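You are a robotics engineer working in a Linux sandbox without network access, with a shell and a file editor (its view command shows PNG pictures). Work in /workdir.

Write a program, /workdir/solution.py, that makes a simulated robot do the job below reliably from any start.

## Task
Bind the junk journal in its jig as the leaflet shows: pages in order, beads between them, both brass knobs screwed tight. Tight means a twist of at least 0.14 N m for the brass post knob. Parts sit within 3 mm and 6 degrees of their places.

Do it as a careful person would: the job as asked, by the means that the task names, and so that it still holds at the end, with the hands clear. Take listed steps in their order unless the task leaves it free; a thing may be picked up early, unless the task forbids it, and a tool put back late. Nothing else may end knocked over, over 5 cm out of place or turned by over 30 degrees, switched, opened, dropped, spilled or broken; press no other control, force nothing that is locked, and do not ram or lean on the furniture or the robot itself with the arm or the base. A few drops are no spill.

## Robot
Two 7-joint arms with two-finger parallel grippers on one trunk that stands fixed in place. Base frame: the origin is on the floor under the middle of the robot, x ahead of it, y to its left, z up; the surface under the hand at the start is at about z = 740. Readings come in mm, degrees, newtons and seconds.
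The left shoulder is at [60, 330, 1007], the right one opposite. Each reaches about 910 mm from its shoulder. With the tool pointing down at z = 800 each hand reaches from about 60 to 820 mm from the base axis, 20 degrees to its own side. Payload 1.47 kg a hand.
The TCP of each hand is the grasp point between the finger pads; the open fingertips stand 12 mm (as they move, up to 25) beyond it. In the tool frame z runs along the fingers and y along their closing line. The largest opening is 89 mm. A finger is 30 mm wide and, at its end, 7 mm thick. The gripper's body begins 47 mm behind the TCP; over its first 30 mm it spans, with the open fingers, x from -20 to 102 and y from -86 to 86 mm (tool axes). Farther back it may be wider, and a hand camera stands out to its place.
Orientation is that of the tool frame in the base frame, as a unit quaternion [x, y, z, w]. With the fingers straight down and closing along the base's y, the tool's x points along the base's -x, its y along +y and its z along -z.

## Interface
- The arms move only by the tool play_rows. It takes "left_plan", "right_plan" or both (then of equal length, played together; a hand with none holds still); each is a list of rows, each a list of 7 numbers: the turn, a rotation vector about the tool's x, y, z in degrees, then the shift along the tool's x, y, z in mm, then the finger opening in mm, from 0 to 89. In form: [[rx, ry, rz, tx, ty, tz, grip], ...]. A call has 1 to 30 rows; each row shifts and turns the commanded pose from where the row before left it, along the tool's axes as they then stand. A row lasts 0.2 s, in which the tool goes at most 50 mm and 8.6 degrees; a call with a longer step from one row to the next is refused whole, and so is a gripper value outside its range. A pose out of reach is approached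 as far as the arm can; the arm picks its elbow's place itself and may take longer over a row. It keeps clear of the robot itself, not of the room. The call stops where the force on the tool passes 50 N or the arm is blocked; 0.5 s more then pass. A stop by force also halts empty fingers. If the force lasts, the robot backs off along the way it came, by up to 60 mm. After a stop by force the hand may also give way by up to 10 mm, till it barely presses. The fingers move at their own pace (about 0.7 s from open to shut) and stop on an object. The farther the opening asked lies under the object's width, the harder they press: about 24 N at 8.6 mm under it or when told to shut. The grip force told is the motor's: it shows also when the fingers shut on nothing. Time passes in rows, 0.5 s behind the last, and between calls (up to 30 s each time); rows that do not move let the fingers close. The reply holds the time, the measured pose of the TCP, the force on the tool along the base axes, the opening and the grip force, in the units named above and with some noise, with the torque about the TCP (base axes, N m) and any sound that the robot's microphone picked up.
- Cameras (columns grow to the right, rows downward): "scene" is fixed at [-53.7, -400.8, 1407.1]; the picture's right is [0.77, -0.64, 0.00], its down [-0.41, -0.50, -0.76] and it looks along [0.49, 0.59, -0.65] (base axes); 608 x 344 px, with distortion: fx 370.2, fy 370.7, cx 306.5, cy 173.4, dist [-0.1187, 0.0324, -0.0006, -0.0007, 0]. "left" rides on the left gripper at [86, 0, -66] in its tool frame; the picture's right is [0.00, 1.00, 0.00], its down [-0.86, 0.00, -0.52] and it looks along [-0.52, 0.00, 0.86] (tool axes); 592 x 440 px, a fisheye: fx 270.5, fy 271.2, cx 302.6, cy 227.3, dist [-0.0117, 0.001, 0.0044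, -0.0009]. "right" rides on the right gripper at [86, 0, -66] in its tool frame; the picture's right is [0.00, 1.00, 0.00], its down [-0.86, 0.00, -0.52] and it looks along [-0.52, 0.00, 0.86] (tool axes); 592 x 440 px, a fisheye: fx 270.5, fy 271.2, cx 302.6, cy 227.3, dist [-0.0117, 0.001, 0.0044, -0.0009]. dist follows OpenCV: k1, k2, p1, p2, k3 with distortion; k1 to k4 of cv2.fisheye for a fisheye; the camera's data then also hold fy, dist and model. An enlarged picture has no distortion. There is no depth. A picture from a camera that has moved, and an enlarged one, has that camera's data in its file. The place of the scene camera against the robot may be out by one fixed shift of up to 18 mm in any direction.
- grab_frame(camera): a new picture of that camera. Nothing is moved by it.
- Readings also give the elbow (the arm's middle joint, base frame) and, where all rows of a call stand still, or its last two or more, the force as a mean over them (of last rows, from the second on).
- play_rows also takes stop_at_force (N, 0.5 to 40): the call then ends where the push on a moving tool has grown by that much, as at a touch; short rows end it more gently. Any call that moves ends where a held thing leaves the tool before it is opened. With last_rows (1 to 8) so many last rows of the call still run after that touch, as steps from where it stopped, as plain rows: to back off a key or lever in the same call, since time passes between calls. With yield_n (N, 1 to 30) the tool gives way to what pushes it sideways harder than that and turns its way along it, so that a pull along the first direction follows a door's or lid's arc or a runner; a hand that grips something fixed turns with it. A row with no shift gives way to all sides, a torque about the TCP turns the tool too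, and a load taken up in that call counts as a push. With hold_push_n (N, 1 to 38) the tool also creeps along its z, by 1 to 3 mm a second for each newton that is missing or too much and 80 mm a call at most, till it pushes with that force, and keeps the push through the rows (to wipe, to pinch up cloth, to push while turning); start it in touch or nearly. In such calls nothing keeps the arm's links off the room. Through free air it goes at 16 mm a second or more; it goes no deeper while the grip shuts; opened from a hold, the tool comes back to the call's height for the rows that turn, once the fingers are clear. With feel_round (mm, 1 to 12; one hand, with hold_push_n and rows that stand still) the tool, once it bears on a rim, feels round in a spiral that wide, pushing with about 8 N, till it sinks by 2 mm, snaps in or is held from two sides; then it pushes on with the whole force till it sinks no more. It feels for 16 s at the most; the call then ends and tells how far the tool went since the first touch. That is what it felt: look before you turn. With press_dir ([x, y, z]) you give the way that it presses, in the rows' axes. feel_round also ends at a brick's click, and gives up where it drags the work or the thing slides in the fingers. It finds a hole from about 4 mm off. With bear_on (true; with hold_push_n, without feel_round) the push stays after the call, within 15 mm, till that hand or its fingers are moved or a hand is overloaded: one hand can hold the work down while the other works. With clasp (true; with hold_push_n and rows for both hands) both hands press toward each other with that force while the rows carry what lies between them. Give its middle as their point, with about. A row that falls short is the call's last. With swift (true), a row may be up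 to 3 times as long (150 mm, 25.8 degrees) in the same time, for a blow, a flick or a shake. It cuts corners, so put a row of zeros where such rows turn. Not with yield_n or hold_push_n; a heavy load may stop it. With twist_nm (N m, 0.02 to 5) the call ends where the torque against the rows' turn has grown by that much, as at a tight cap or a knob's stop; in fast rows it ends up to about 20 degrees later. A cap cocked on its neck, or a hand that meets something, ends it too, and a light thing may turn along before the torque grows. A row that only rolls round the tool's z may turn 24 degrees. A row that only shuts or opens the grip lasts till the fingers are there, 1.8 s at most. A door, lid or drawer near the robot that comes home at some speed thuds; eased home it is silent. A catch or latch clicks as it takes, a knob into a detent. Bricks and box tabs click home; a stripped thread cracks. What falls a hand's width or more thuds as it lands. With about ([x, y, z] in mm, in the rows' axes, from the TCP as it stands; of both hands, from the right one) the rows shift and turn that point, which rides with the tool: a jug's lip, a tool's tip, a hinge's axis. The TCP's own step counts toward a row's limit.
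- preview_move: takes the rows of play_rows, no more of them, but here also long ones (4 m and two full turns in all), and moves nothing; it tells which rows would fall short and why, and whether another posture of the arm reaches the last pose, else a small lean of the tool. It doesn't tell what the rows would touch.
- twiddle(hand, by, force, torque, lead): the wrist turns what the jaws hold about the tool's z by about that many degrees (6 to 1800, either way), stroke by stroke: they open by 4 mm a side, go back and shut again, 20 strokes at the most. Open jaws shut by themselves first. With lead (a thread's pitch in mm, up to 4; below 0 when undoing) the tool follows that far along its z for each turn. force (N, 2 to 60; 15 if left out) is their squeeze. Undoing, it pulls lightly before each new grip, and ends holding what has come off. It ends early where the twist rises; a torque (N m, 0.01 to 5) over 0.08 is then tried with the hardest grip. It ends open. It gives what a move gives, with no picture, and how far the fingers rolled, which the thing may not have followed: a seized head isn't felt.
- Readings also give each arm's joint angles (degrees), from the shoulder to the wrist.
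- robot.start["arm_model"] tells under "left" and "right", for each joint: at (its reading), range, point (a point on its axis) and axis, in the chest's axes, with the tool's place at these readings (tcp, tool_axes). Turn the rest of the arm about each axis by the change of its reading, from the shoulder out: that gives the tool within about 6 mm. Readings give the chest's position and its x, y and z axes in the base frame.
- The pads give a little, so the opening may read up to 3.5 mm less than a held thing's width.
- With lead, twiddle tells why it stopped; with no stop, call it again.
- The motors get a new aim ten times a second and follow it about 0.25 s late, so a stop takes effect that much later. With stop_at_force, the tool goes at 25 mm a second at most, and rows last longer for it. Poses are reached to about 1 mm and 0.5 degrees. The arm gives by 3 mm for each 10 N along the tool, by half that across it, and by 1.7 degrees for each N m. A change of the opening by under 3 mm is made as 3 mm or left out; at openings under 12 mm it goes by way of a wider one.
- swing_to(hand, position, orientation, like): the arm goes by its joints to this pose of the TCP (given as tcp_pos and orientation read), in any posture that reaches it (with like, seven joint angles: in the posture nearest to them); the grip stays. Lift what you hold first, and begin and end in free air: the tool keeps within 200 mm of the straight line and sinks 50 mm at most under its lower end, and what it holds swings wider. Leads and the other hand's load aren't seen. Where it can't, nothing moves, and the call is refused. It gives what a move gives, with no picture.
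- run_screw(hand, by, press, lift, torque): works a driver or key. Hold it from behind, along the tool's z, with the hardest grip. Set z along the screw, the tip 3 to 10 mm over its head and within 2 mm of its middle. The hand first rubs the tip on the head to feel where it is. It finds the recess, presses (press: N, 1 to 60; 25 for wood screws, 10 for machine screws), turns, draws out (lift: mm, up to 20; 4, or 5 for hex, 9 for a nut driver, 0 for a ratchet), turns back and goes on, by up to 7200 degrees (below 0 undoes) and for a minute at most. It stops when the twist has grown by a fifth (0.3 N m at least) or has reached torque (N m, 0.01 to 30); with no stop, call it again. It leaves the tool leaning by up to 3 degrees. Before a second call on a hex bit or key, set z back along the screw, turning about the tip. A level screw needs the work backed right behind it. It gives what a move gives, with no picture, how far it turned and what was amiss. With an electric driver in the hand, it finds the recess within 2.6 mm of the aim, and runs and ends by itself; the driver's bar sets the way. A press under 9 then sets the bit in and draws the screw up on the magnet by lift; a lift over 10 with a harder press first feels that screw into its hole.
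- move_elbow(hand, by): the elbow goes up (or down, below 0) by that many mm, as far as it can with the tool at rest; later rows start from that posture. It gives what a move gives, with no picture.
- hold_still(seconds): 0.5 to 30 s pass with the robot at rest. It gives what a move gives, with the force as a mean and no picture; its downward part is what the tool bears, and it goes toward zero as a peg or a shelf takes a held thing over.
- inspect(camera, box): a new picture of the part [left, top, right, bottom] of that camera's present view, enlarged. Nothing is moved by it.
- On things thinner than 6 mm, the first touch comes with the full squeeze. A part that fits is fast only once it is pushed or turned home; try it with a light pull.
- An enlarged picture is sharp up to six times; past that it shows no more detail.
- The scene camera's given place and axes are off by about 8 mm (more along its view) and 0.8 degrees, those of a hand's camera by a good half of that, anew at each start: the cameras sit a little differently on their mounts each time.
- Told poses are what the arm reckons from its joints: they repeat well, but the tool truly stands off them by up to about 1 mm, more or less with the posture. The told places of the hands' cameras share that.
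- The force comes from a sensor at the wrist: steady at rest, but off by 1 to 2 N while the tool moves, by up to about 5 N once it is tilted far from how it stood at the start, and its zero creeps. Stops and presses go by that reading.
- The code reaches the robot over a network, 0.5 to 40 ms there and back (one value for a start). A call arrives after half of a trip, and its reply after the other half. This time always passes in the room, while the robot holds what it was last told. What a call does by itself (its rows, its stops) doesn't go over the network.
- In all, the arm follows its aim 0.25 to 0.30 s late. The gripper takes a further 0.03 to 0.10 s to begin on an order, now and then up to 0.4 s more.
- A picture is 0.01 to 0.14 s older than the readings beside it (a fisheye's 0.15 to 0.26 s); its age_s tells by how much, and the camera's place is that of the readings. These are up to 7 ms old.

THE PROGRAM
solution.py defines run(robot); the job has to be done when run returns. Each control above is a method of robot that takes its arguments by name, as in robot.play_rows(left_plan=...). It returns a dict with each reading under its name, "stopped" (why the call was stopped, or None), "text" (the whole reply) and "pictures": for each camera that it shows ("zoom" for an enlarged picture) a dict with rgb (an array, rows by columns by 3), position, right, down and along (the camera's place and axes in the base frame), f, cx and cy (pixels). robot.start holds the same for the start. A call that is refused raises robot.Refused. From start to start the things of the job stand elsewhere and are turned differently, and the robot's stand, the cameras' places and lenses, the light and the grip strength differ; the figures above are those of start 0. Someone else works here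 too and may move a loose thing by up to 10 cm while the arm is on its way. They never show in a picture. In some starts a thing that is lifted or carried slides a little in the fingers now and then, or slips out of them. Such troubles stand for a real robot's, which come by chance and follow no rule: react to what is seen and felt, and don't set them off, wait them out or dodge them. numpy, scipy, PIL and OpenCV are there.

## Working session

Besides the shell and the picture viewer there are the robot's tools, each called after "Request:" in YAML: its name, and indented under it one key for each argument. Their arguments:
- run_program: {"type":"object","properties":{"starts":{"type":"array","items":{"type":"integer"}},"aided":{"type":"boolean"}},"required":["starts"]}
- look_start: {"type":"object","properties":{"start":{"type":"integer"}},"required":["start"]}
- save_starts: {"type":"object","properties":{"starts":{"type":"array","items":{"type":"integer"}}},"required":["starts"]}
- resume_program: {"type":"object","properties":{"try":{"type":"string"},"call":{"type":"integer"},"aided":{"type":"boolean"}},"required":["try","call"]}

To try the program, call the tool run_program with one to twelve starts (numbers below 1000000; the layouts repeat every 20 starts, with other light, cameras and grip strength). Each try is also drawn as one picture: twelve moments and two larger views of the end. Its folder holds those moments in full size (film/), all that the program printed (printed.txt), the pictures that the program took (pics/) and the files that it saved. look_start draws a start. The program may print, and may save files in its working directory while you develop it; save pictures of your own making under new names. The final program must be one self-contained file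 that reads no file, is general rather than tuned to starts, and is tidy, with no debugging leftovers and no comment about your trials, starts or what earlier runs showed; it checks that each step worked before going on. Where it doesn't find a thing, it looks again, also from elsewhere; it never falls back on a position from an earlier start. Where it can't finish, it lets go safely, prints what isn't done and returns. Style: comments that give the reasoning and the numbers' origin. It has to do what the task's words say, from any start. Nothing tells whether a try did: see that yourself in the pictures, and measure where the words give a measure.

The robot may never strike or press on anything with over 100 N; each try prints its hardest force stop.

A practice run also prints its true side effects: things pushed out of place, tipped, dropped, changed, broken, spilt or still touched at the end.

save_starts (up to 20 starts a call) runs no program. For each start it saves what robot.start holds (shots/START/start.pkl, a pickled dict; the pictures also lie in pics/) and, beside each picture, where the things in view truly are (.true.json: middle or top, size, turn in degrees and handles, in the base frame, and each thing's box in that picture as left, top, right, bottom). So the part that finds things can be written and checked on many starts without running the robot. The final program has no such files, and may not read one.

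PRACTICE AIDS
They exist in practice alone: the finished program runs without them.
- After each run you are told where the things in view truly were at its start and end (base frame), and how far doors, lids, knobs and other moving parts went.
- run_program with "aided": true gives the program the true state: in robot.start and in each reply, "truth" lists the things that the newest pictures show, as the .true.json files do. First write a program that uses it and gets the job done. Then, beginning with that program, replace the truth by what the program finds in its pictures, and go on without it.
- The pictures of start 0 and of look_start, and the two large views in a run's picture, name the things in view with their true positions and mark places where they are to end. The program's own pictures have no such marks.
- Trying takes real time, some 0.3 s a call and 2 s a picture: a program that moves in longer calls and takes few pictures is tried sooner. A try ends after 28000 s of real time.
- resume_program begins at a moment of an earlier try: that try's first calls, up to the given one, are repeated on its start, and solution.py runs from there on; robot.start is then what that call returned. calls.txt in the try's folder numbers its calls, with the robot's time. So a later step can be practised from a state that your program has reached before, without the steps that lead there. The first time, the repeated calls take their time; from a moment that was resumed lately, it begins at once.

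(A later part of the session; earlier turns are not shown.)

```bash
cd /workdir/dev; ls -la . src; cat build.sh; cat src/00_head.py src/10_vision.py
```

```text
.:
total 76
drwxr-xr-x 3 agent agent 4096 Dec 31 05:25 .
drwxr-xr-x 8 agent agent 4096 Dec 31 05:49 ..
-rw-r--r-- 1 agent agent 2752 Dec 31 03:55 base.py
-rwxr-xr-x 1 agent agent  182 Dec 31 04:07 build.sh
-rw-r--r-- 1 agent agent 2727 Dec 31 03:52 bundle.py
-rw-r--r-- 1 agent agent 2764 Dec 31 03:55 cam.py
-rw-r--r-- 1 agent agent 2128 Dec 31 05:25 debug_tail.py
-rw-r--r-- 1 agent agent 3588 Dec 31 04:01 geo.py
-rw-r--r-- 1 agent agent 1419 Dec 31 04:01 geo2.py
-rwxr-xr-x 1 agent agent  173 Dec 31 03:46 mk.sh
-rw-r--r-- 1 agent agent  278 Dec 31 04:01 mount0.pkl
-rw-r--r-- 1 agent agent  686 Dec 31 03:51 plot.py
-rw-r--r-- 1 agent agent 1382 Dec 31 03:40 sheet.py
drwxr-xr-x 2 agent agent 4096 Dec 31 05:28 src
-rw-r--r-- 1 agent agent  319 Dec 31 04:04 t.py
-rw-r--r-- 1 agent agent 1504 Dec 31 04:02 t_find.py
-rw-r--r-- 1 agent agent 2136 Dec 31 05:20 vz.py
-rw-r--r-- 1 agent agent  624 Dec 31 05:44 x_a.py
-rw-r--r-- 1 agent agent 1320 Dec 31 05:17 x_id.py

src:
total 64
drwxr-xr-x 2 agent agent  4096 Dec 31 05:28 .
drwxr-xr-x 3 agent agent  4096 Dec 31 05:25 ..
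-rw-r--r-- 1 agent agent  4681 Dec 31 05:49 00_head.py
-rw-r--r-- 1 agent agent 14975 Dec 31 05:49 10_vision.py
-rw-r--r-- 1 agent agent  5922 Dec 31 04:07 20_find.py
-rw-r--r-- 1 agent agent  7924 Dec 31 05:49 30_hand.py
-rw-r--r-- 1 agent agent  3648 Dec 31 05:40 40_measure.py
-rw-r--r-- 1 agent agent 11629 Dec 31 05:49 50_job.py
#!/bin/bash
cd /workdir/dev; cat src/*.py > ../solution.py; [ "$1" = final ] || cat debug_tail.py $1 >> ../solution.py; python3 -m py_compile ../solution.py && rm -rf ../__pycache__
"""Binds the junk journal in its jig, as the leaflet shows."""

import math
from dataclasses import dataclass
from functools import partial

import cv2
import numpy as np
from scipy.optimize import least_squares
from scipy.spatial.transform import Rotation

# --------------------------------------------------------------------------------------
# The kit. Lengths are in mm, measured on calibrated close-ups and by touch.
#
# A leaf (page or cover) has its origin on its top face, midway between its two holes. Its x
# runs along the spine, its y from the button toward the spine. The jig has the frame of the
# back cover in it. A bead or knob has its origin in the middle of its top.
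# --------------------------------------------------------------------------------------


@dataclass(frozen=True)
class Leaf:
    name: str
    corners: tuple          # (low x, low y), (high x, high y)
    height: float           # of the board itself
    radius: float           # of its button, by which it is carried
    button_height: float
    scrap_turn: float       # degrees by which its white scrap is glued on askew
    colour: tuple           # this and the next two: RGB in daylight, for finding it
    button_colour: tuple
    motif: tuple            # blots on the scrap: (x, y, half length, half width, colour)


@dataclass(frozen=True)
class Puck:
    name: str
    radius: float
    height: float


PAGE_CORNERS = ((-49.5, -119.0), (49.5, 15.0))
COVER_CORNERS = ((-52.5, -122.0), (52.5, 18.0))
TRAY_BROWN, SCRAP_WHITE, TEAL = (132, 104, 76), (200, 203, 200), (62, 98, 112)
FOLIAGE = (-11, -43, 7, 14, (125, 150, 120))

CREAM = Leaf("cream page", PAGE_CORNERS, 2.0, 12.0, 9.0, -2.0, (196, 198, 180), (150, 152, 140),
             ((-10, -42, 14, 17, (120, 145, 118)), (12, -47, 19, 9, (115, 140, 112))))
PINK = Leaf("pink page", PAGE_CORNERS, 2.0, 12.0, 9.0, -1.0, (190, 142, 154), (125, 92, 104),
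            ((15, -47, 14, 14, (185, 115, 105)), FOLIAGE))
BLUE = Leaf("blue page", PAGE_CORNERS, 2.0, 12.0, 9.0, 0.0, (108, 145, 190), (72, 98, 130),
            ((9, -45, 9, 22, (70, 105, 160)), (-5, -45, 9, 15, (70, 105, 160))))
BROWN = Leaf("brown page", PAGE_CORNERS, 2.0, 12.0, 9.0, 1.0, (130, 104, 76), (88, 69, 57),
             ((19, -46, 12, 10, (152, 58, 84)), FOLIAGE))
FRONT = Leaf("front cover", COVER_CORNERS, 3.0, 14.0, 11.0, 2.0, TEAL, (92, 70, 58),
             ((15, -46, 14, 14, (135, 115, 175)), FOLIAGE))
BACK = Leaf("back cover", COVER_CORNERS, 3.0, 12.0, 9.0, 0.0, TEAL, (92, 70, 58), ())
BEAD = Puck("bead", 9.5, 9.0)
KNOB = Puck("knob", 11.0, 13.0)

# The leaflet's steps 3, 5, 7, 9 and 11. Two beads go on before each; the knobs are step 12.
LEAVES = (CREAM, PINK, BLUE, BROWN, FRONT)

POST_X = (-30.0, 30.0)
POST_RADIUS, POST_HEIGHT, POST_DOME = 2.5, 64.5, 1.0
HOLE_RADIUS = 3.2
BUTTON_Y = -92.0
DOT_OFFSET, DOT_RADIUS, DOT_DEPTH = 2.5, 1.0, 1.2
SCRAP_Y, SCRAP_HALF = -45.0, np.array([40.0, 28.0])
BEAD_BORE, BEAD_WALL, BEAD_BEVEL = 3.235, 9.45, 1.02     # mean radii: the bead is faceted
KNOB_FLAT = 10.0
JIG_BLOCK = 28.0            # length of the corner blocks along the back cover's rim
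JIG_MARGIN = 14.0           # the jig's base stands out this far round the back cover
BACK_BEVEL = 0.8
TABLE_Z = 740.0             # given with the robot; what matters is felt again by touch
TRAY_Z, BACK_Z = TABLE_Z + 6.0, TABLE_Z + 18.0

# --------------------------------------------------------------------------------------
# The robot
# --------------------------------------------------------------------------------------

FINGERS_DOWN = np.diag([-1.0, 1.0, -1.0])
FINGER_WIDTH = 30.0
# A finger's thickness against the distance back from its tip, with 2 mm to spare.
FINGER_PROFILE = ((0.0, 10.0, 12.0, 30.0, 45.0), (9.0, 9.0, 14.0, 18.0, 45.0))
FISHEYE_CIRCLE = 290.0      # radius of the lit part of a hand camera's picture, in pixels
FAINT_EDGE = 2.0            # grey levels a pixel: about twice what the grain alone gives
# Pointing down, a hand gets about 715 mm from its shoulder's axis; keep off full stretch.
REACH = 695.0
TIP_GAP = 0.8               # fingertips stay this far over the surface that a part lies on
POST_GAP = 12.0             # whatever travels over the jig stays this far over the posts


def finger_reach(opening):
    """How far the fingertips stand beyond the TCP, as felt on the table at these openings."""
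    return float(np.interp(opening, (0, 14, 19, 28, 35, 45, 60, 89),
                           (24.3, 25.4, 25.5, 25.2, 24.7, 24.0, 21.3, 12.3)))


class Miss(Exception):
    """One attempt at a step went wrong; the step can be tried again."""


class GiveUp(Exception):
    """The job cannot be finished."""


# --------------------------------------------------------------------------------------
# Geometry
# --------------------------------------------------------------------------------------

def spin(degrees):
    """The matrix of a turn about z."""
    return turn([0.0, 0.0, degrees])


def turn(vector):
    """The matrix of a rotation vector in degrees."""
    return Rotation.from_rotvec(np.radians(vector)).as_matrix()


def wrap(degrees):
    return (degrees + 180.0) % 360.0 - 180.0


def unit(v):
    return v / (np.linalg.norm(v, axis=-1, keepdims=True) + 1e-12)


class Pose:
    """A place `p` and axes `R` (columns). Called with local points, it gives outer ones."""

    def __init__(self, p, R=None):
        self.p = np.array(p, float)
        self.R = np.eye(3) if R is None else np.array(R, float)

    def __call__(self, points):
        return np.asarray(points, float) @ self.R.T + self.p

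    def __matmul__(self, other):
        return Pose(self(other.p), self.R @ other.R)

    def inverse(self):
        return Pose(-self.R.T @ self.p, self.R.T)

    def moved(self, step):
        """Shifted by step[:3] and turned about its own origin by step[3:] (outer axes)."""
        return Pose(self.p + step[:3], turn(step[3:6]) @ self.R)

    def step_to(self, other):
        return np.r_[other.p - self.p,
                     Rotation.from_matrix(other.R @ self.R.T).as_rotvec(degrees=True)]

    @property
    def yaw(self):
        return math.degrees(math.atan2(-self.R[0, 1], self.R[1, 1]))

    @property
    def tilt(self):
        return math.degrees(math.acos(min(1.0, abs(self.R[2, 2]))))


# --------------------------------------------------------------------------------------
# Pictures
# --------------------------------------------------------------------------------------

class View:
    """A hand camera's picture (fisheye or enlarged) with the hand's state at that moment."""

    def __init__(self, picture, tool, opening, mount):
        self.rgb = picture["rgb"].astype(np.float32)
        self.lens = {k: v for k, v in picture.items() if k != "rgb"}
        self.tool, self.opening = tool, opening
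        self.camera = tool @ mount
        self.smooth = cv2.GaussianBlur(self.rgb, (0, 0), 0.9)

    def project(self, points):
        lens = self.lens
        x, y, z = np.moveaxis(self.camera.inverse()(points), -1, 0)
        if lens.get("model") == "fisheye":
            r = np.hypot(x, y) + 1e-9
            a = np.arctan2(r, z)
            scale = a * np.polyval([*lens["dist"][::-1], 1.0], a * a) / r
        else:
            scale = 1.0 / np.maximum(z, 1e-3)
        return np.stack([lens["cx"] + lens["f"] * x * scale,
                         lens["cy"] + lens.get("fy", lens["f"]) * y * scale], -1)

    def scale(self, point):
        """Pixels per mm at a point."""
        across = self.project(np.array([point, point + self.camera.R[:, 0]]))
        return float(np.linalg.norm(across[1] - across[0]))

    def shows(self, points, margin=3.0):
        """Which points lie in the picture and are not behind the hand's own fingers or body."""
        uv = self.project(points)
        rows, cols = self.rgb.shape[:2]
        seen = (uv > margin).all(-1) & (uv < [cols - 1 - margin, rows - 1 - margin]).all(-1)
        if self.lens.get("model") == "fisheye":
            centre = [self.lens["cx"], self.lens["cy"]]
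            seen &= np.linalg.norm(uv - centre, axis=-1) < FISHEYE_CIRCLE - margin
        to_tool = self.tool.inverse()
        eye = to_tool(self.camera.p)
        sight = to_tool(points) - eye
        half, tip = self.opening / 2, finger_reach(self.opening)
        for x in (16.0, 5.0, -5.0, -16.0):
            part = (x - eye[0]) / np.minimum(sight[..., 0], -1e-6)
            y = np.abs(eye[1] + part * sight[..., 1])
            back = tip - (eye[2] + part * sight[..., 2])
            thick = np.interp(back, *FINGER_PROFILE)
            finger = (back > -1.0) & (y > half - 1.0) & (y < half + thick)
            seen &= ~((part < 1.0) & (finger | (back > 45.0) & (y < 75.0)))
        return seen

    @staticmethod
    def sample(image, uv):
        uv = uv.astype(np.float32)
        return cv2.remap(image, uv[..., 0], uv[..., 1], cv2.INTER_LINEAR,
                         borderMode=cv2.BORDER_REPLICATE)

    def colour(self, points):
        """The median colour at those of the points that show, or None."""
        points = points[self.shows(points)]
        if len(points) < 3:
            return None
        return np.median(self.sample(self.smooth, self.project(points)[None])[0], axis=0)


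# --------------------------------------------------------------------------------------
# Edge models. An outline is a function of the eye's place in the thing's own frame. It
# returns groups of edge points, each with the edge's direction there.
# --------------------------------------------------------------------------------------

def ring(centre, radius, count):
    a = (np.arange(count) + 0.5) * 2 * np.pi / count
    out = np.stack([np.cos(a), np.sin(a), 0 * a], 1)
    return np.array(centre, float) + radius * out, np.cross([0, 0, 1.0], out)


def stretch(a, b, count):
    a, b = np.array(a, float), np.array(b, float)
    return np.linspace(a, b, count), np.tile(unit(b - a), (count, 1))


def brink(edge, eye, hollow=False):
    """The part of a face's counterclockwise rim whose wall the eye cannot see. Only there is
    the rim a single clean edge; elsewhere the wall's foot runs close beside it."""
    points, along = edge
    outward = np.cross(along, [0, 0, 1.0]) * (-1 if hollow else 1)
    hidden = (outward * unit(eye - points)).sum(1) < 0.03
    return points[hidden], along[hidden]


def join(edges):
    return tuple(np.concatenate(part) for part in zip(*edges))


def sides(low, high, z, inset, count):
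    """The four sides of a rectangle, counterclockwise, without their ends."""
    (x0, y0), (x1, y1) = low, high
    return [stretch([x0 + inset, y0, z], [x1 - inset, y0, z], count),
            stretch([x1, y0 + inset, z], [x1, y1 - inset, z], count),
            stretch([x1 - inset, y1, z], [x0 + inset, y1, z], count),
            stretch([x0, y1 - inset, z], [x0, y0 + inset, z], count)]


def flanks(foot, radius, low, high, eye, count):
    """The two lines along which the eye's sight grazes an upright cylinder."""
    toward = (eye - foot)[:2]
    aside = math.acos(min(1.0, radius / np.linalg.norm(toward)))
    edges = []
    for a in math.atan2(toward[1], toward[0]) + np.array([-aside, aside]):
        at = foot + radius * np.array([math.cos(a), math.sin(a), 0.0])
        edges.append(stretch(at + [0, 0, low], at + [0, 0, high], count))
    return join(edges)


def post_outline(eye, bare, top=(0.0, 0.0, 0.0)):
    """A post, from its top: the flanks over `bare` mm, and the flat dome, which is a ball
    once heights are stretched."""
    top = np.array(top, float)
    centre, stretched = top - [0, 0, POST_DOME], np.array([1.0, 1.0, POST_RADIUS / POST_DOME])
    sight = unit((eye - centre) * stretched)
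    side = unit(np.cross(sight, [0, 0, 1.0]))
    up = np.cross(side, sight)
    a = np.linspace(0.05, np.pi - 0.05, 24)[:, None]
    dome = (centre + POST_RADIUS * (np.cos(a) * side + np.sin(a) * up) / stretched,
            unit((np.cos(a) * up - np.sin(a) * side) / stretched))
    return [flanks(top, POST_RADIUS, -bare, -POST_DOME, eye, 16), dome]


def posts_outline(eye, bare):
    """Both posts, in the jig's frame."""
    return [group for x in POST_X for group in post_outline(eye, bare, (x, 0.0, POST_HEIGHT))]


def button_dots(leaf):
    return [ring([x, BUTTON_Y + y, leaf.button_height - DOT_DEPTH], DOT_RADIUS, 8)
            for x in (-DOT_OFFSET, DOT_OFFSET) for y in (-DOT_OFFSET, DOT_OFFSET)]


def jig_outline(eye):
    """The empty jig: the back cover's rim between the corner blocks, its button, the posts."""
    rim = sides(*BACK.corners, -BACK_BEVEL, JIG_BLOCK, 24)
    return [join([brink(side, eye) for side in rim]), join(button_dots(BACK)),
            *posts_outline(eye, POST_HEIGHT - 20.0)]


def leaf_outline(leaf, eye):
    """A page or cover: its rim, its white scrap, its two holes and its button's dots."""
    rim = [brink(side, eye) for side in sides(*leaf.corners, 0.0, 8.0, 22)]
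    scrap = Pose([0.0, SCRAP_Y, 0.0], spin(leaf.scrap_turn))
    points, along = join(sides(-SCRAP_HALF, SCRAP_HALF, 0.0, 2.0, 18))
    holes = [brink(ring([x, 0, 0], HOLE_RADIUS, 32), eye, hollow=True) for x in POST_X]
    return [join(rim), (scrap(points), along @ scrap.R.T), join(holes), join(button_dots(leaf))]


def facing(edge, eye, least):
    """The part of a counterclockwise ring that turns toward the eye by more than `least`."""
    points, along = edge
    near = (np.cross(along, [0, 0, 1.0])[:, :2] * unit((eye - points)[:, :2])).sum(1) > least
    return points[near], along[near]


def bead_outline(eye):
    """A bead, from the middle of its top: the bore's rim, the two rims of the upper bevel and
    the wall's foot. On the far side the bevel's rims run together, so they are left out."""
    return [ring([0, 0, 0], BEAD_BORE, 40),
            facing(ring([0, 0, -BEAD_BEVEL], BEAD_WALL, 64), eye, -0.5),
            facing(ring([0, 0, 0], BEAD_WALL - BEAD_BEVEL, 40), eye, -0.5),
            facing(ring([0, 0, BEAD_BEVEL - BEAD.height], BEAD_WALL, 48), eye, 0.2)]


def knob_outline(eye):
    """A knob, from the middle of its top: the rim of its flat top."""
    return [ring([0, 0, 0], KNOB_FLAT, 64)]


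# --------------------------------------------------------------------------------------
# Fitting edge models to pictures
# --------------------------------------------------------------------------------------

def visible_edges(view, outline, pose):
    """The outline's points that show: (local points, pixels, pixel normals, group numbers)."""
    groups = outline(pose.inverse()(view.camera.p))
    points, along = join(groups)
    group = np.concatenate([np.full(len(g[0]), i) for i, g in enumerate(groups)])
    keep = view.shows(pose(points))
    points, along, group = points[keep], along[keep], group[keep]
    uv = view.project(pose(points))
    tangent = unit(view.project(pose(points + 0.1 * along)) - uv)
    return points, uv, tangent[:, ::-1] * [1, -1], group


def nearest_steps(view, uv, normal, reach):
    """Across each expected edge, the strongest colour step within `reach` pixels, nearer
    ones preferred: (its offset in pixels, its steepness in grey levels a pixel)."""
    s = np.arange(-math.ceil(2 * reach) - 2, math.ceil(2 * reach) + 3) * 0.5
    line = uv[:, None] + s[:, None] * normal[:, None]
    tangent = (normal[:, ::-1] * [1, -1])[:, None]
    profile = sum(view.sample(view.smooth, line + k * tangent) for k in (-1, 0, 1)) / 3
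    steep = np.linalg.norm(profile[:, 2:] - profile[:, :-2], axis=2)
    left, mid, right = steep[:, :-2], steep[:, 1:-1], steep[:, 2:]
    s = s[2:-2]
    merit = np.where((mid >= left) & (mid > right), mid, 0.0) * np.exp(-(s / reach) ** 2)
    at = np.arange(len(uv)), merit.argmax(1)
    bend = np.minimum(left[at] - 2 * mid[at] + right[at], -1e-6)
    offset = s[at[1]] + 0.5 * np.clip(0.5 * (left[at] - right[at]) / bend, -1, 1)
    return offset, np.where(merit[at] > 0, mid[at], 0.0)


def trace(view, outline, pose, reach_mm):
    """Finds the outline's edges near where the pose puts them. Returns a function that gives
    their weighted misfit in mm for another pose."""
    points, uv, normal, _ = visible_edges(view, outline, pose)
    if not len(points):
        return lambda other: np.zeros(0)
    scale = view.scale(pose(points.mean(0)))
    offset, steep = nearest_steps(view, uv, normal, max(1.5, reach_mm * scale))
    found = uv + offset[:, None] * normal
    weight = steep ** 2 / (steep ** 2 + FAINT_EDGE ** 2) / scale
    return lambda other: weight * ((view.project(other(points)) - found) * normal).sum(1)


def support(view, outline, pose):
    """For each group of the outline, the share of its points in view that lie on an edge."""
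    points, uv, normal, group = visible_edges(view, outline, pose)
    count = len(outline(pose.inverse()(view.camera.p)))
    if not len(points):
        return np.zeros(count)
    near = max(1.0, 0.25 * view.scale(pose(points.mean(0))))
    offset, steep = nearest_steps(view, uv, normal, 2.5 * near)
    good = (np.abs(offset) < near) & (steep > FAINT_EDGE)
    return np.bincount(group, good, count) / np.maximum(np.bincount(group, None, count), 6)


def solve(misfit, spread, reach_mm):
    """The step of least robust misfit. `spread` is how far each unknown may be expected to
    stray (0 holds it); misfit(step) returns the edges' misfit and the unknowns' strayings."""
    spread = np.array(spread, float)
    free = spread > 0
    soft = max(0.12, 0.25 * reach_mm)

    def residuals(x):
        step = np.zeros(len(spread))
        step[free] = x
        edges, stray = misfit(step)
        robust = np.sign(edges) * np.sqrt(np.log1p((edges / soft) ** 2))
        return np.concatenate([robust, stray[free] / spread[free]])

    step = np.zeros(len(spread))
    step[free] = least_squares(residuals, step[free], max_nfev=15).x
    return step


def fit(views, outline, start, spread, reaches=(1.5, 0.8, 0.4)):
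    """Draws a pose onto the edges in the views, with an ever shorter reach (mm)."""
    total = np.zeros(6)
    for reach in reaches:
        traces = [trace(view, outline, start.moved(total), reach) for view in views]

        def misfit(step):
            pose = start.moved(total + step)
            return np.concatenate([t(pose) for t in traces]), total + step

        total = total + solve(misfit, spread, reach)
    return start.moved(total)


def search(view, outline, poses, span, pitch):
    """Of the given poses, each also shifted level on a grid of +-span mm, the one whose outline
    lies best on edges of the right direction. This gives `fit` a start that it can trust."""
    grid = np.arange(-span, span + 1e-6, pitch)
    shifts = np.stack(np.meshgrid(grid, grid, [0.0]), -1).reshape(-1, 3)
    blur = max(1.0, 0.5 * pitch * view.scale(poses[0].p))
    image = cv2.GaussianBlur(view.rgb, (0, 0), blur)
    slopes = [cv2.Sobel(image, cv2.CV_32F, *d, scale=blur / 8) for d in ((1, 0), (0, 1))]
    best, best_merit = poses[0], -np.inf
    for pose in poses:
        points, _, normal, _ = visible_edges(view, outline, pose)
        if len(points) < 12:
            continue
        uv = view.project(pose(points) + shifts[:, None])
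        du, dv = (view.sample(slope, uv) for slope in slopes)
        nu, nv = normal.astype(np.float32).T[..., None]
        across = np.linalg.norm(du * nu + dv * nv, axis=2)
        lengthwise = np.linalg.norm(du * nv - dv * nu, axis=2)
        merit = ((across - lengthwise) / (across + lengthwise + 3 * FAINT_EDGE)).mean(1)
        if merit.max() > best_merit:
            best_merit, best = merit.max(), Pose(pose.p + shifts[merit.argmax()], pose.R)
    return best
```

```bash
cd /workdir/dev; cat src/20_find.py src/30_hand.py
```

```text
# --------------------------------------------------------------------------------------
# Finding things in wide pictures, by matching painted likenesses on a plan of the table
# --------------------------------------------------------------------------------------

def plan(view, centre, half, z, pitch):
    """The picture laid flat on the level z: (image, where it is valid, its points). Columns
    run along the base's x and rows along its y."""
    x, y = (c + np.arange(-h, h + 1e-6, pitch) for c, h in zip(centre, half))
    points = np.stack(np.meshgrid(x, y, [z]), -1)[:, :, 0]
    return view.sample(view.rgb, view.project(points)), view.shows(points), points


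def hues(rgb):
    """Brightness and two colour ratios as logarithms, so that a colour cast or a shadow only
    adds a constant. Brightness varies most with the light and so counts least."""
    r, g, b = np.moveaxis(np.log(np.asarray(rgb, np.float32) + 8.0), -1, 0)
    return np.stack([0.17 * (r + g + b), r - g, b - g], -1)


def leaf_likeness(leaf, pitch):
    """A leaf with a strip of tray round it, in hues; its middle is the leaf's middle."""
    (x0, y0), (x1, y1) = leaf.corners
    margin = JIG_MARGIN if leaf is BACK else 7.0
    nx, ny = (2 * int((size / 2 + margin) / pitch) + 1 for size in (x1 - x0, y1 - y0))
    x, y = np.meshgrid(*((np.arange(4 * n) - (4 * n - 1) / 2) * pitch / 4 for n in (nx, ny)))
    y = y + (y0 + y1) / 2
    image = np.full(x.shape + (3,), TRAY_BROWN, np.float32)
    image[(abs(x) < x1) & (y > y0) & (y < y1)] = leaf.colour
    if leaf.motif:
        image[(abs(x) < SCRAP_HALF[0]) & (abs(y - SCRAP_Y) < SCRAP_HALF[1])] = SCRAP_WHITE
    for cx, cy, rx, ry, colour in leaf.motif:
        image[np.hypot((x - cx) / rx, (y - cy) / ry) < 1] = colour
    image[np.hypot(x, y - BUTTON_Y) < leaf.radius + 1] = leaf.button_colour
    return hues(cv2.resize(image, (nx, ny), interpolation=cv2.INTER_AREA))


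def find_leaves(view, leaves, centre, half, z, ignore=None):
    """The best match of each leaf, lying any way round on the level z: {leaf: (score, pose)}.
    `ignore` tells for points whether a leaf's middle cannot be there."""
    pitch = 3.0
    image, valid, points = plan(view, centre, half, z, pitch / 2)
    image = hues(cv2.GaussianBlur(image, (0, 0), 0.8))
    image[~valid] = hues(TRAY_BROWN)
    likeness = {leaf: leaf_likeness(leaf, pitch) for leaf in leaves}
    best = {leaf: (-1.0, None) for leaf in leaves}
    for angle in np.arange(-90.0, 90.0, 6.0):
        R = spin(angle)[:2, :2]
        reach = np.abs(R.T) @ half
        nx, ny = (2 * reach / pitch).astype(int) + 1
        corner = np.array(centre[:2]) - R @ reach
        to_plan = np.c_[2 * R, (corner - points[0, 0, :2]) / (pitch / 2)]
        turned = cv2.warpAffine(image, to_plan, (nx, ny), borderValue=hues(TRAY_BROWN).tolist(),
                                flags=cv2.INTER_LINEAR | cv2.WARP_INVERSE_MAP)
        # A little fixed grain keeps blank areas from matching everything perfectly.
        turned += np.random.default_rng(0).normal(0, 0.01, turned.shape).astype(np.float32)
        for leaf, template in likeness.items():
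            rows, cols = template.shape[:2]
            u, v = np.meshgrid(np.arange(nx - cols + 1), np.arange(ny - rows + 1))
            middles = corner + pitch * np.stack([u + cols // 2, v + rows // 2], -1) @ R.T
            barred = ignore(middles) if ignore else False
            for flip in (0, 180):
                score = cv2.matchTemplate(turned, template[::-1, ::-1] if flip else template,
                                          cv2.TM_CCOEFF_NORMED)
                score = np.where(barred, -1.0, score)
                at = np.unravel_index(score.argmax(), score.shape)
                if score[at] > best[leaf][0]:
                    middle = Pose([*middles[at], z], spin(angle + flip))
                    best[leaf] = float(score[at]), middle @ Pose(-leaf_middle(leaf))
    return best


def leaf_middle(leaf):
    return np.array([0.0, (leaf.corners[0][1] + leaf.corners[1][1]) / 2, 0.0])


def peaks(score, points, least, apart):
    """The places of a score map's maxima over `least`, best first."""
    top = (score >= cv2.dilate(score, np.ones((apart, apart), np.uint8))) & (score > least)
    return sorted(zip(score[top].tolist(), points[top]), key=lambda peak: -peak[0])


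def find_pucks(view, puck, centre, half, z):
    """Likely beads or knobs with their tops on the level z: [(score, place)], best first."""
    image, valid, points = plan(view, centre, half, z, 1.0)
    image = hues(cv2.GaussianBlur(image, (0, 0), 0.7))
    r = np.hypot(*np.mgrid[-16:17, -16:17])

    def mean(layer, inner, outer):
        zone = ((r >= inner) & (r < outer)).astype(np.float32)
        return cv2.filter2D(layer, -1, zone / zone.sum())

    def band(layer, inner, outer):
        middle = mean(layer, inner, outer)
        return middle, np.sqrt(np.maximum(mean(layer * layer, inner, outer) - middle ** 2, 0))

    light, red, blue = np.moveaxis(image, -1, 0)
    if puck is BEAD:
        # An even, pale ring of bare wood with a dark bore, lighter than what is round it.
        face, uneven = band(light, 4.5, 8.0)
        score = np.minimum(face - mean(light, 0.0, 2.5), 2.5 * (face - mean(light, 10.5, 14.0)))
        wooden = (mean(blue, 4.5, 8.0) < 0.1) & (mean(red, 4.5, 8.0) > -0.1)
        score = np.where(wooden, score - uneven, 0.0)
    else:
        # Brass, dull or shining, has far less blue than the wood, and about as much red.
        face, uneven = band(-blue, 0.0, 9.0)
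        wood = np.maximum(mean(-blue, 13.0, 16.0), np.percentile(-blue[valid], 35))
        redness = np.abs(mean(red, 0.0, 9.0) - np.median(red[valid]))
        score = face - wood - 0.5 * uneven - np.maximum(redness - 0.15, 0.0)
    score = score * cv2.erode(valid.astype(np.uint8), np.ones((15, 15), np.uint8))
    return peaks(score.astype(np.float32), points, 0.08, 17)


# --------------------------------------------------------------------------------------
# One arm with its gripper and camera
# --------------------------------------------------------------------------------------

def upright(place, yaw):
    """A tool pose with the fingers straight down. At yaw 0 they close along the base's y and
    the camera is on the robot's side."""
    return Pose(place, spin(yaw) @ FINGERS_DOWN)


def raised(pose, by):
    return Pose(pose.p + [0.0, 0.0, by], pose.R)


def at_height(pose, z):
    return raised(pose, z - pose.p[2])


class Hand:
    def __init__(self, robot, readings, side):
        self.robot, self.readings, self.side = robot, readings, side
        self.order = self.opening
        self.home, self.aim, self.doubt = self.pose, self.pose, 1.0
        self.shoulder = np.add(readings["chest position"], readings["arm_model"][side]["point"][0])
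        picture = readings["pictures"][side]
        axes = np.array([picture[axis] for axis in ("right", "down", "along")]).T
        camera = Pose(picture["position"], Rotation.from_matrix(axes).as_matrix())
        self.mount = self.pose.inverse() @ camera

    @property
    def pose(self):
        axes = Rotation.from_quat(self.readings[self.side + "_orientation"]).as_matrix()
        return Pose(self.readings[self.side + "_tcp_pos"], axes)

    @property
    def opening(self):
        return self.readings[self.side + "_grip_width"]

    @property
    def push(self):
        """The upward force on the tool."""
        return self.readings[self.side + "_force"][2]

    def stretch(self, place):
        return float(np.linalg.norm(place[:2] - self.shoulder[:2]))

    def within_reach(self, place):
        """The nearest place to this one that the hand gets to while pointing down."""
        away = np.append(place[:2] - self.shoulder[:2], 0.0)
        return place + unit(away) * (np.clip(self.stretch(place), 230.0, REACH - 15.0)
                                     - self.stretch(place))

    def mid_yaw(self, place):
        """The yaw in the middle of the wrist's range: the camera faces away from the shoulder.
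        The elbow stands outward, which turns the forearm inward by about 12 degrees."""
        away = place - self.shoulder
        return math.degrees(math.atan2(away[1], away[0])) + np.sign(self.shoulder[1]) * 168.0

    def unwound(self, place, yaw):
        return self.mid_yaw(place) + wrap(yaw - self.mid_yaw(place))

    def easy_yaw(self, place, yaw):
        """The nearest yaw that keeps the wrist 25 degrees off its stops."""
        return self.mid_yaw(place) + float(np.clip(wrap(yaw - self.mid_yaw(place)), -150.0, 150.0))

    # ---- moving ----

    def call(self, control, **arguments):
        reply = getattr(self.robot, control)(**arguments)
        self.readings.update(reply)
        return reply

    def play(self, rows, **options):
        """Plays rows of six numbers at the ordered opening; tells whether they were stopped."""
        for first in range(0, len(rows), 30):
            some = np.array(rows[first:first + 30], float)
            plan_rows = [[*row, float(self.order)] for row in some.tolist()]
            reply = self.call("play_rows", **{self.side + "_plan": plan_rows}, **options)
            self.reckon(some, exact=not reply["stopped"])
            if reply["stopped"]:
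                return True
        return False

    def reckon(self, rows, exact):
        """Keeps track of the commanded pose, from which the next rows count. The arm ends each
        move about 0.35 mm off it, anew each time, so steering by the last reading alone would
        add that scatter twice. A one-number Kalman filter blends rows and readings instead;
        `doubt` is its variance in units of that scatter's."""
        for row in rows:
            self.aim = self.aim @ Pose(row[3:], turn(row[:3]))
        off = self.aim.step_to(self.pose)
        way = np.linalg.norm(rows[:, 3:], axis=1).sum()
        if not exact or np.linalg.norm(off[:3]) > 2.5 or np.linalg.norm(off[3:]) > 1.0:
            self.aim, self.doubt = self.pose, 1.0
        elif way > 2.0:
            self.doubt += 0.03 + (way / 250.0) ** 2
            self.doubt /= self.doubt + 1.0
            self.aim = self.aim.moved(self.doubt * off)

    def rows(self, start, end, step):
        """Rows along the straight line between two poses, at most `step` mm and 8 degrees each.
        They turn the way round that the wrist allows."""
        swing = self.unwound(end.p, end.yaw) - self.unwound(start.p, start.yaw)
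        if abs(swing) > 150.0:
            half = Pose((start.p + end.p) / 2, spin(swing / 2) @ start.R)
            return self.rows(start, half, step) + self.rows(half, end, step)
        twist = Rotation.from_matrix(start.R.T @ end.R).as_rotvec(degrees=True)
        shift = end.p - start.p
        count = math.ceil(max(1.0, np.linalg.norm(shift) / step, np.linalg.norm(twist) / 8.0))
        return [[*twist / count, *(start.R @ turn(twist * i / count)).T @ shift / count]
                for i in range(count)]

    def go(self, *poses, step=40.0):
        """Through free air by way of the poses. Two rows of rest end it, as a picture is up to
        0.26 s old and has to show the hand standing still."""
        for _ in range(3):
            way = (self.aim,) + poses
            rows = [row for a, b in zip(way, way[1:]) for row in self.rows(a, b, step)]
            stopped = self.play(rows + [[0.0] * 6] * 2)
            off = self.pose.inverse() @ poses[-1]
            if np.linalg.norm(off.p) < 2.5 and Rotation.from_matrix(off.R).magnitude() < 0.02:
                return
            if stopped and "force" in self.readings["stopped"]:
                break
            poses = poses[-1:]
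        raise Miss(f"the {self.side} hand did not get to {np.round(poses[-1].p)}")

    def feel(self, target, step, force):
        """Toward the target till the push grows by `force`; tells whether it touched. The stop
        comes 0.25 s late, so the step per row sets how hard the touch gets."""
        return self.play(self.rows(self.aim, target, step), stop_at_force=force)

    def stir(self, centre, radius):
        """Once round a small level circle and back to its centre."""
        way = [self.aim, *(Pose(p, centre.R) for p in ring(centre.p, radius, 8)[0]), centre]
        self.play([row for a, b in zip(way, way[1:]) for row in self.rows(a, b, 2.0)])

    def grip(self, opening):
        self.order = opening
        self.play([[0.0] * 6] * 2)

    def holds(self, part):
        """The pads give, so the opening reads up to 3.5 mm under the width of what they hold."""
        return self.order < self.opening - 2.0 and -4.5 < self.opening - 2 * part.radius < 1.5

    # ---- looking ----

    def view(self, picture):
        return View(picture, self.pose, self.opening, self.mount)

    def wide(self):
        return self.view(self.call("grab_frame", camera=self.side)["pictures"][self.side])

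    def close_up(self, points, margin):
        """An enlarged picture of the points, with `margin` mm round them. After a long move the
        arm creeps on by a millimetre for about a second, and pictures lag the readings."""
        self.call("hold_still", seconds=1.0)
        fisheye = self.view(self.robot.start["pictures"][self.side])
        rows, cols = fisheye.rgb.shape[:2]
        points = np.array(points, float).reshape(-1, 3)
        uv = fisheye.project(points)
        # Under a sixth of the picture's width, enlarging shows no more detail.
        half = np.ptp(uv, axis=0).max() / 2 + margin * fisheye.scale(points.mean(0))
        half = min(max(half, cols / 12), rows / 2)
        middle = np.clip((uv.min(0) + uv.max(0)) / 2, half, [cols - half, rows - half])
        box = [int(v) for v in (*middle - half, *middle + half)]
        return self.view(self.call("inspect", camera=self.side, box=box)["pictures"]["zoom"])
```

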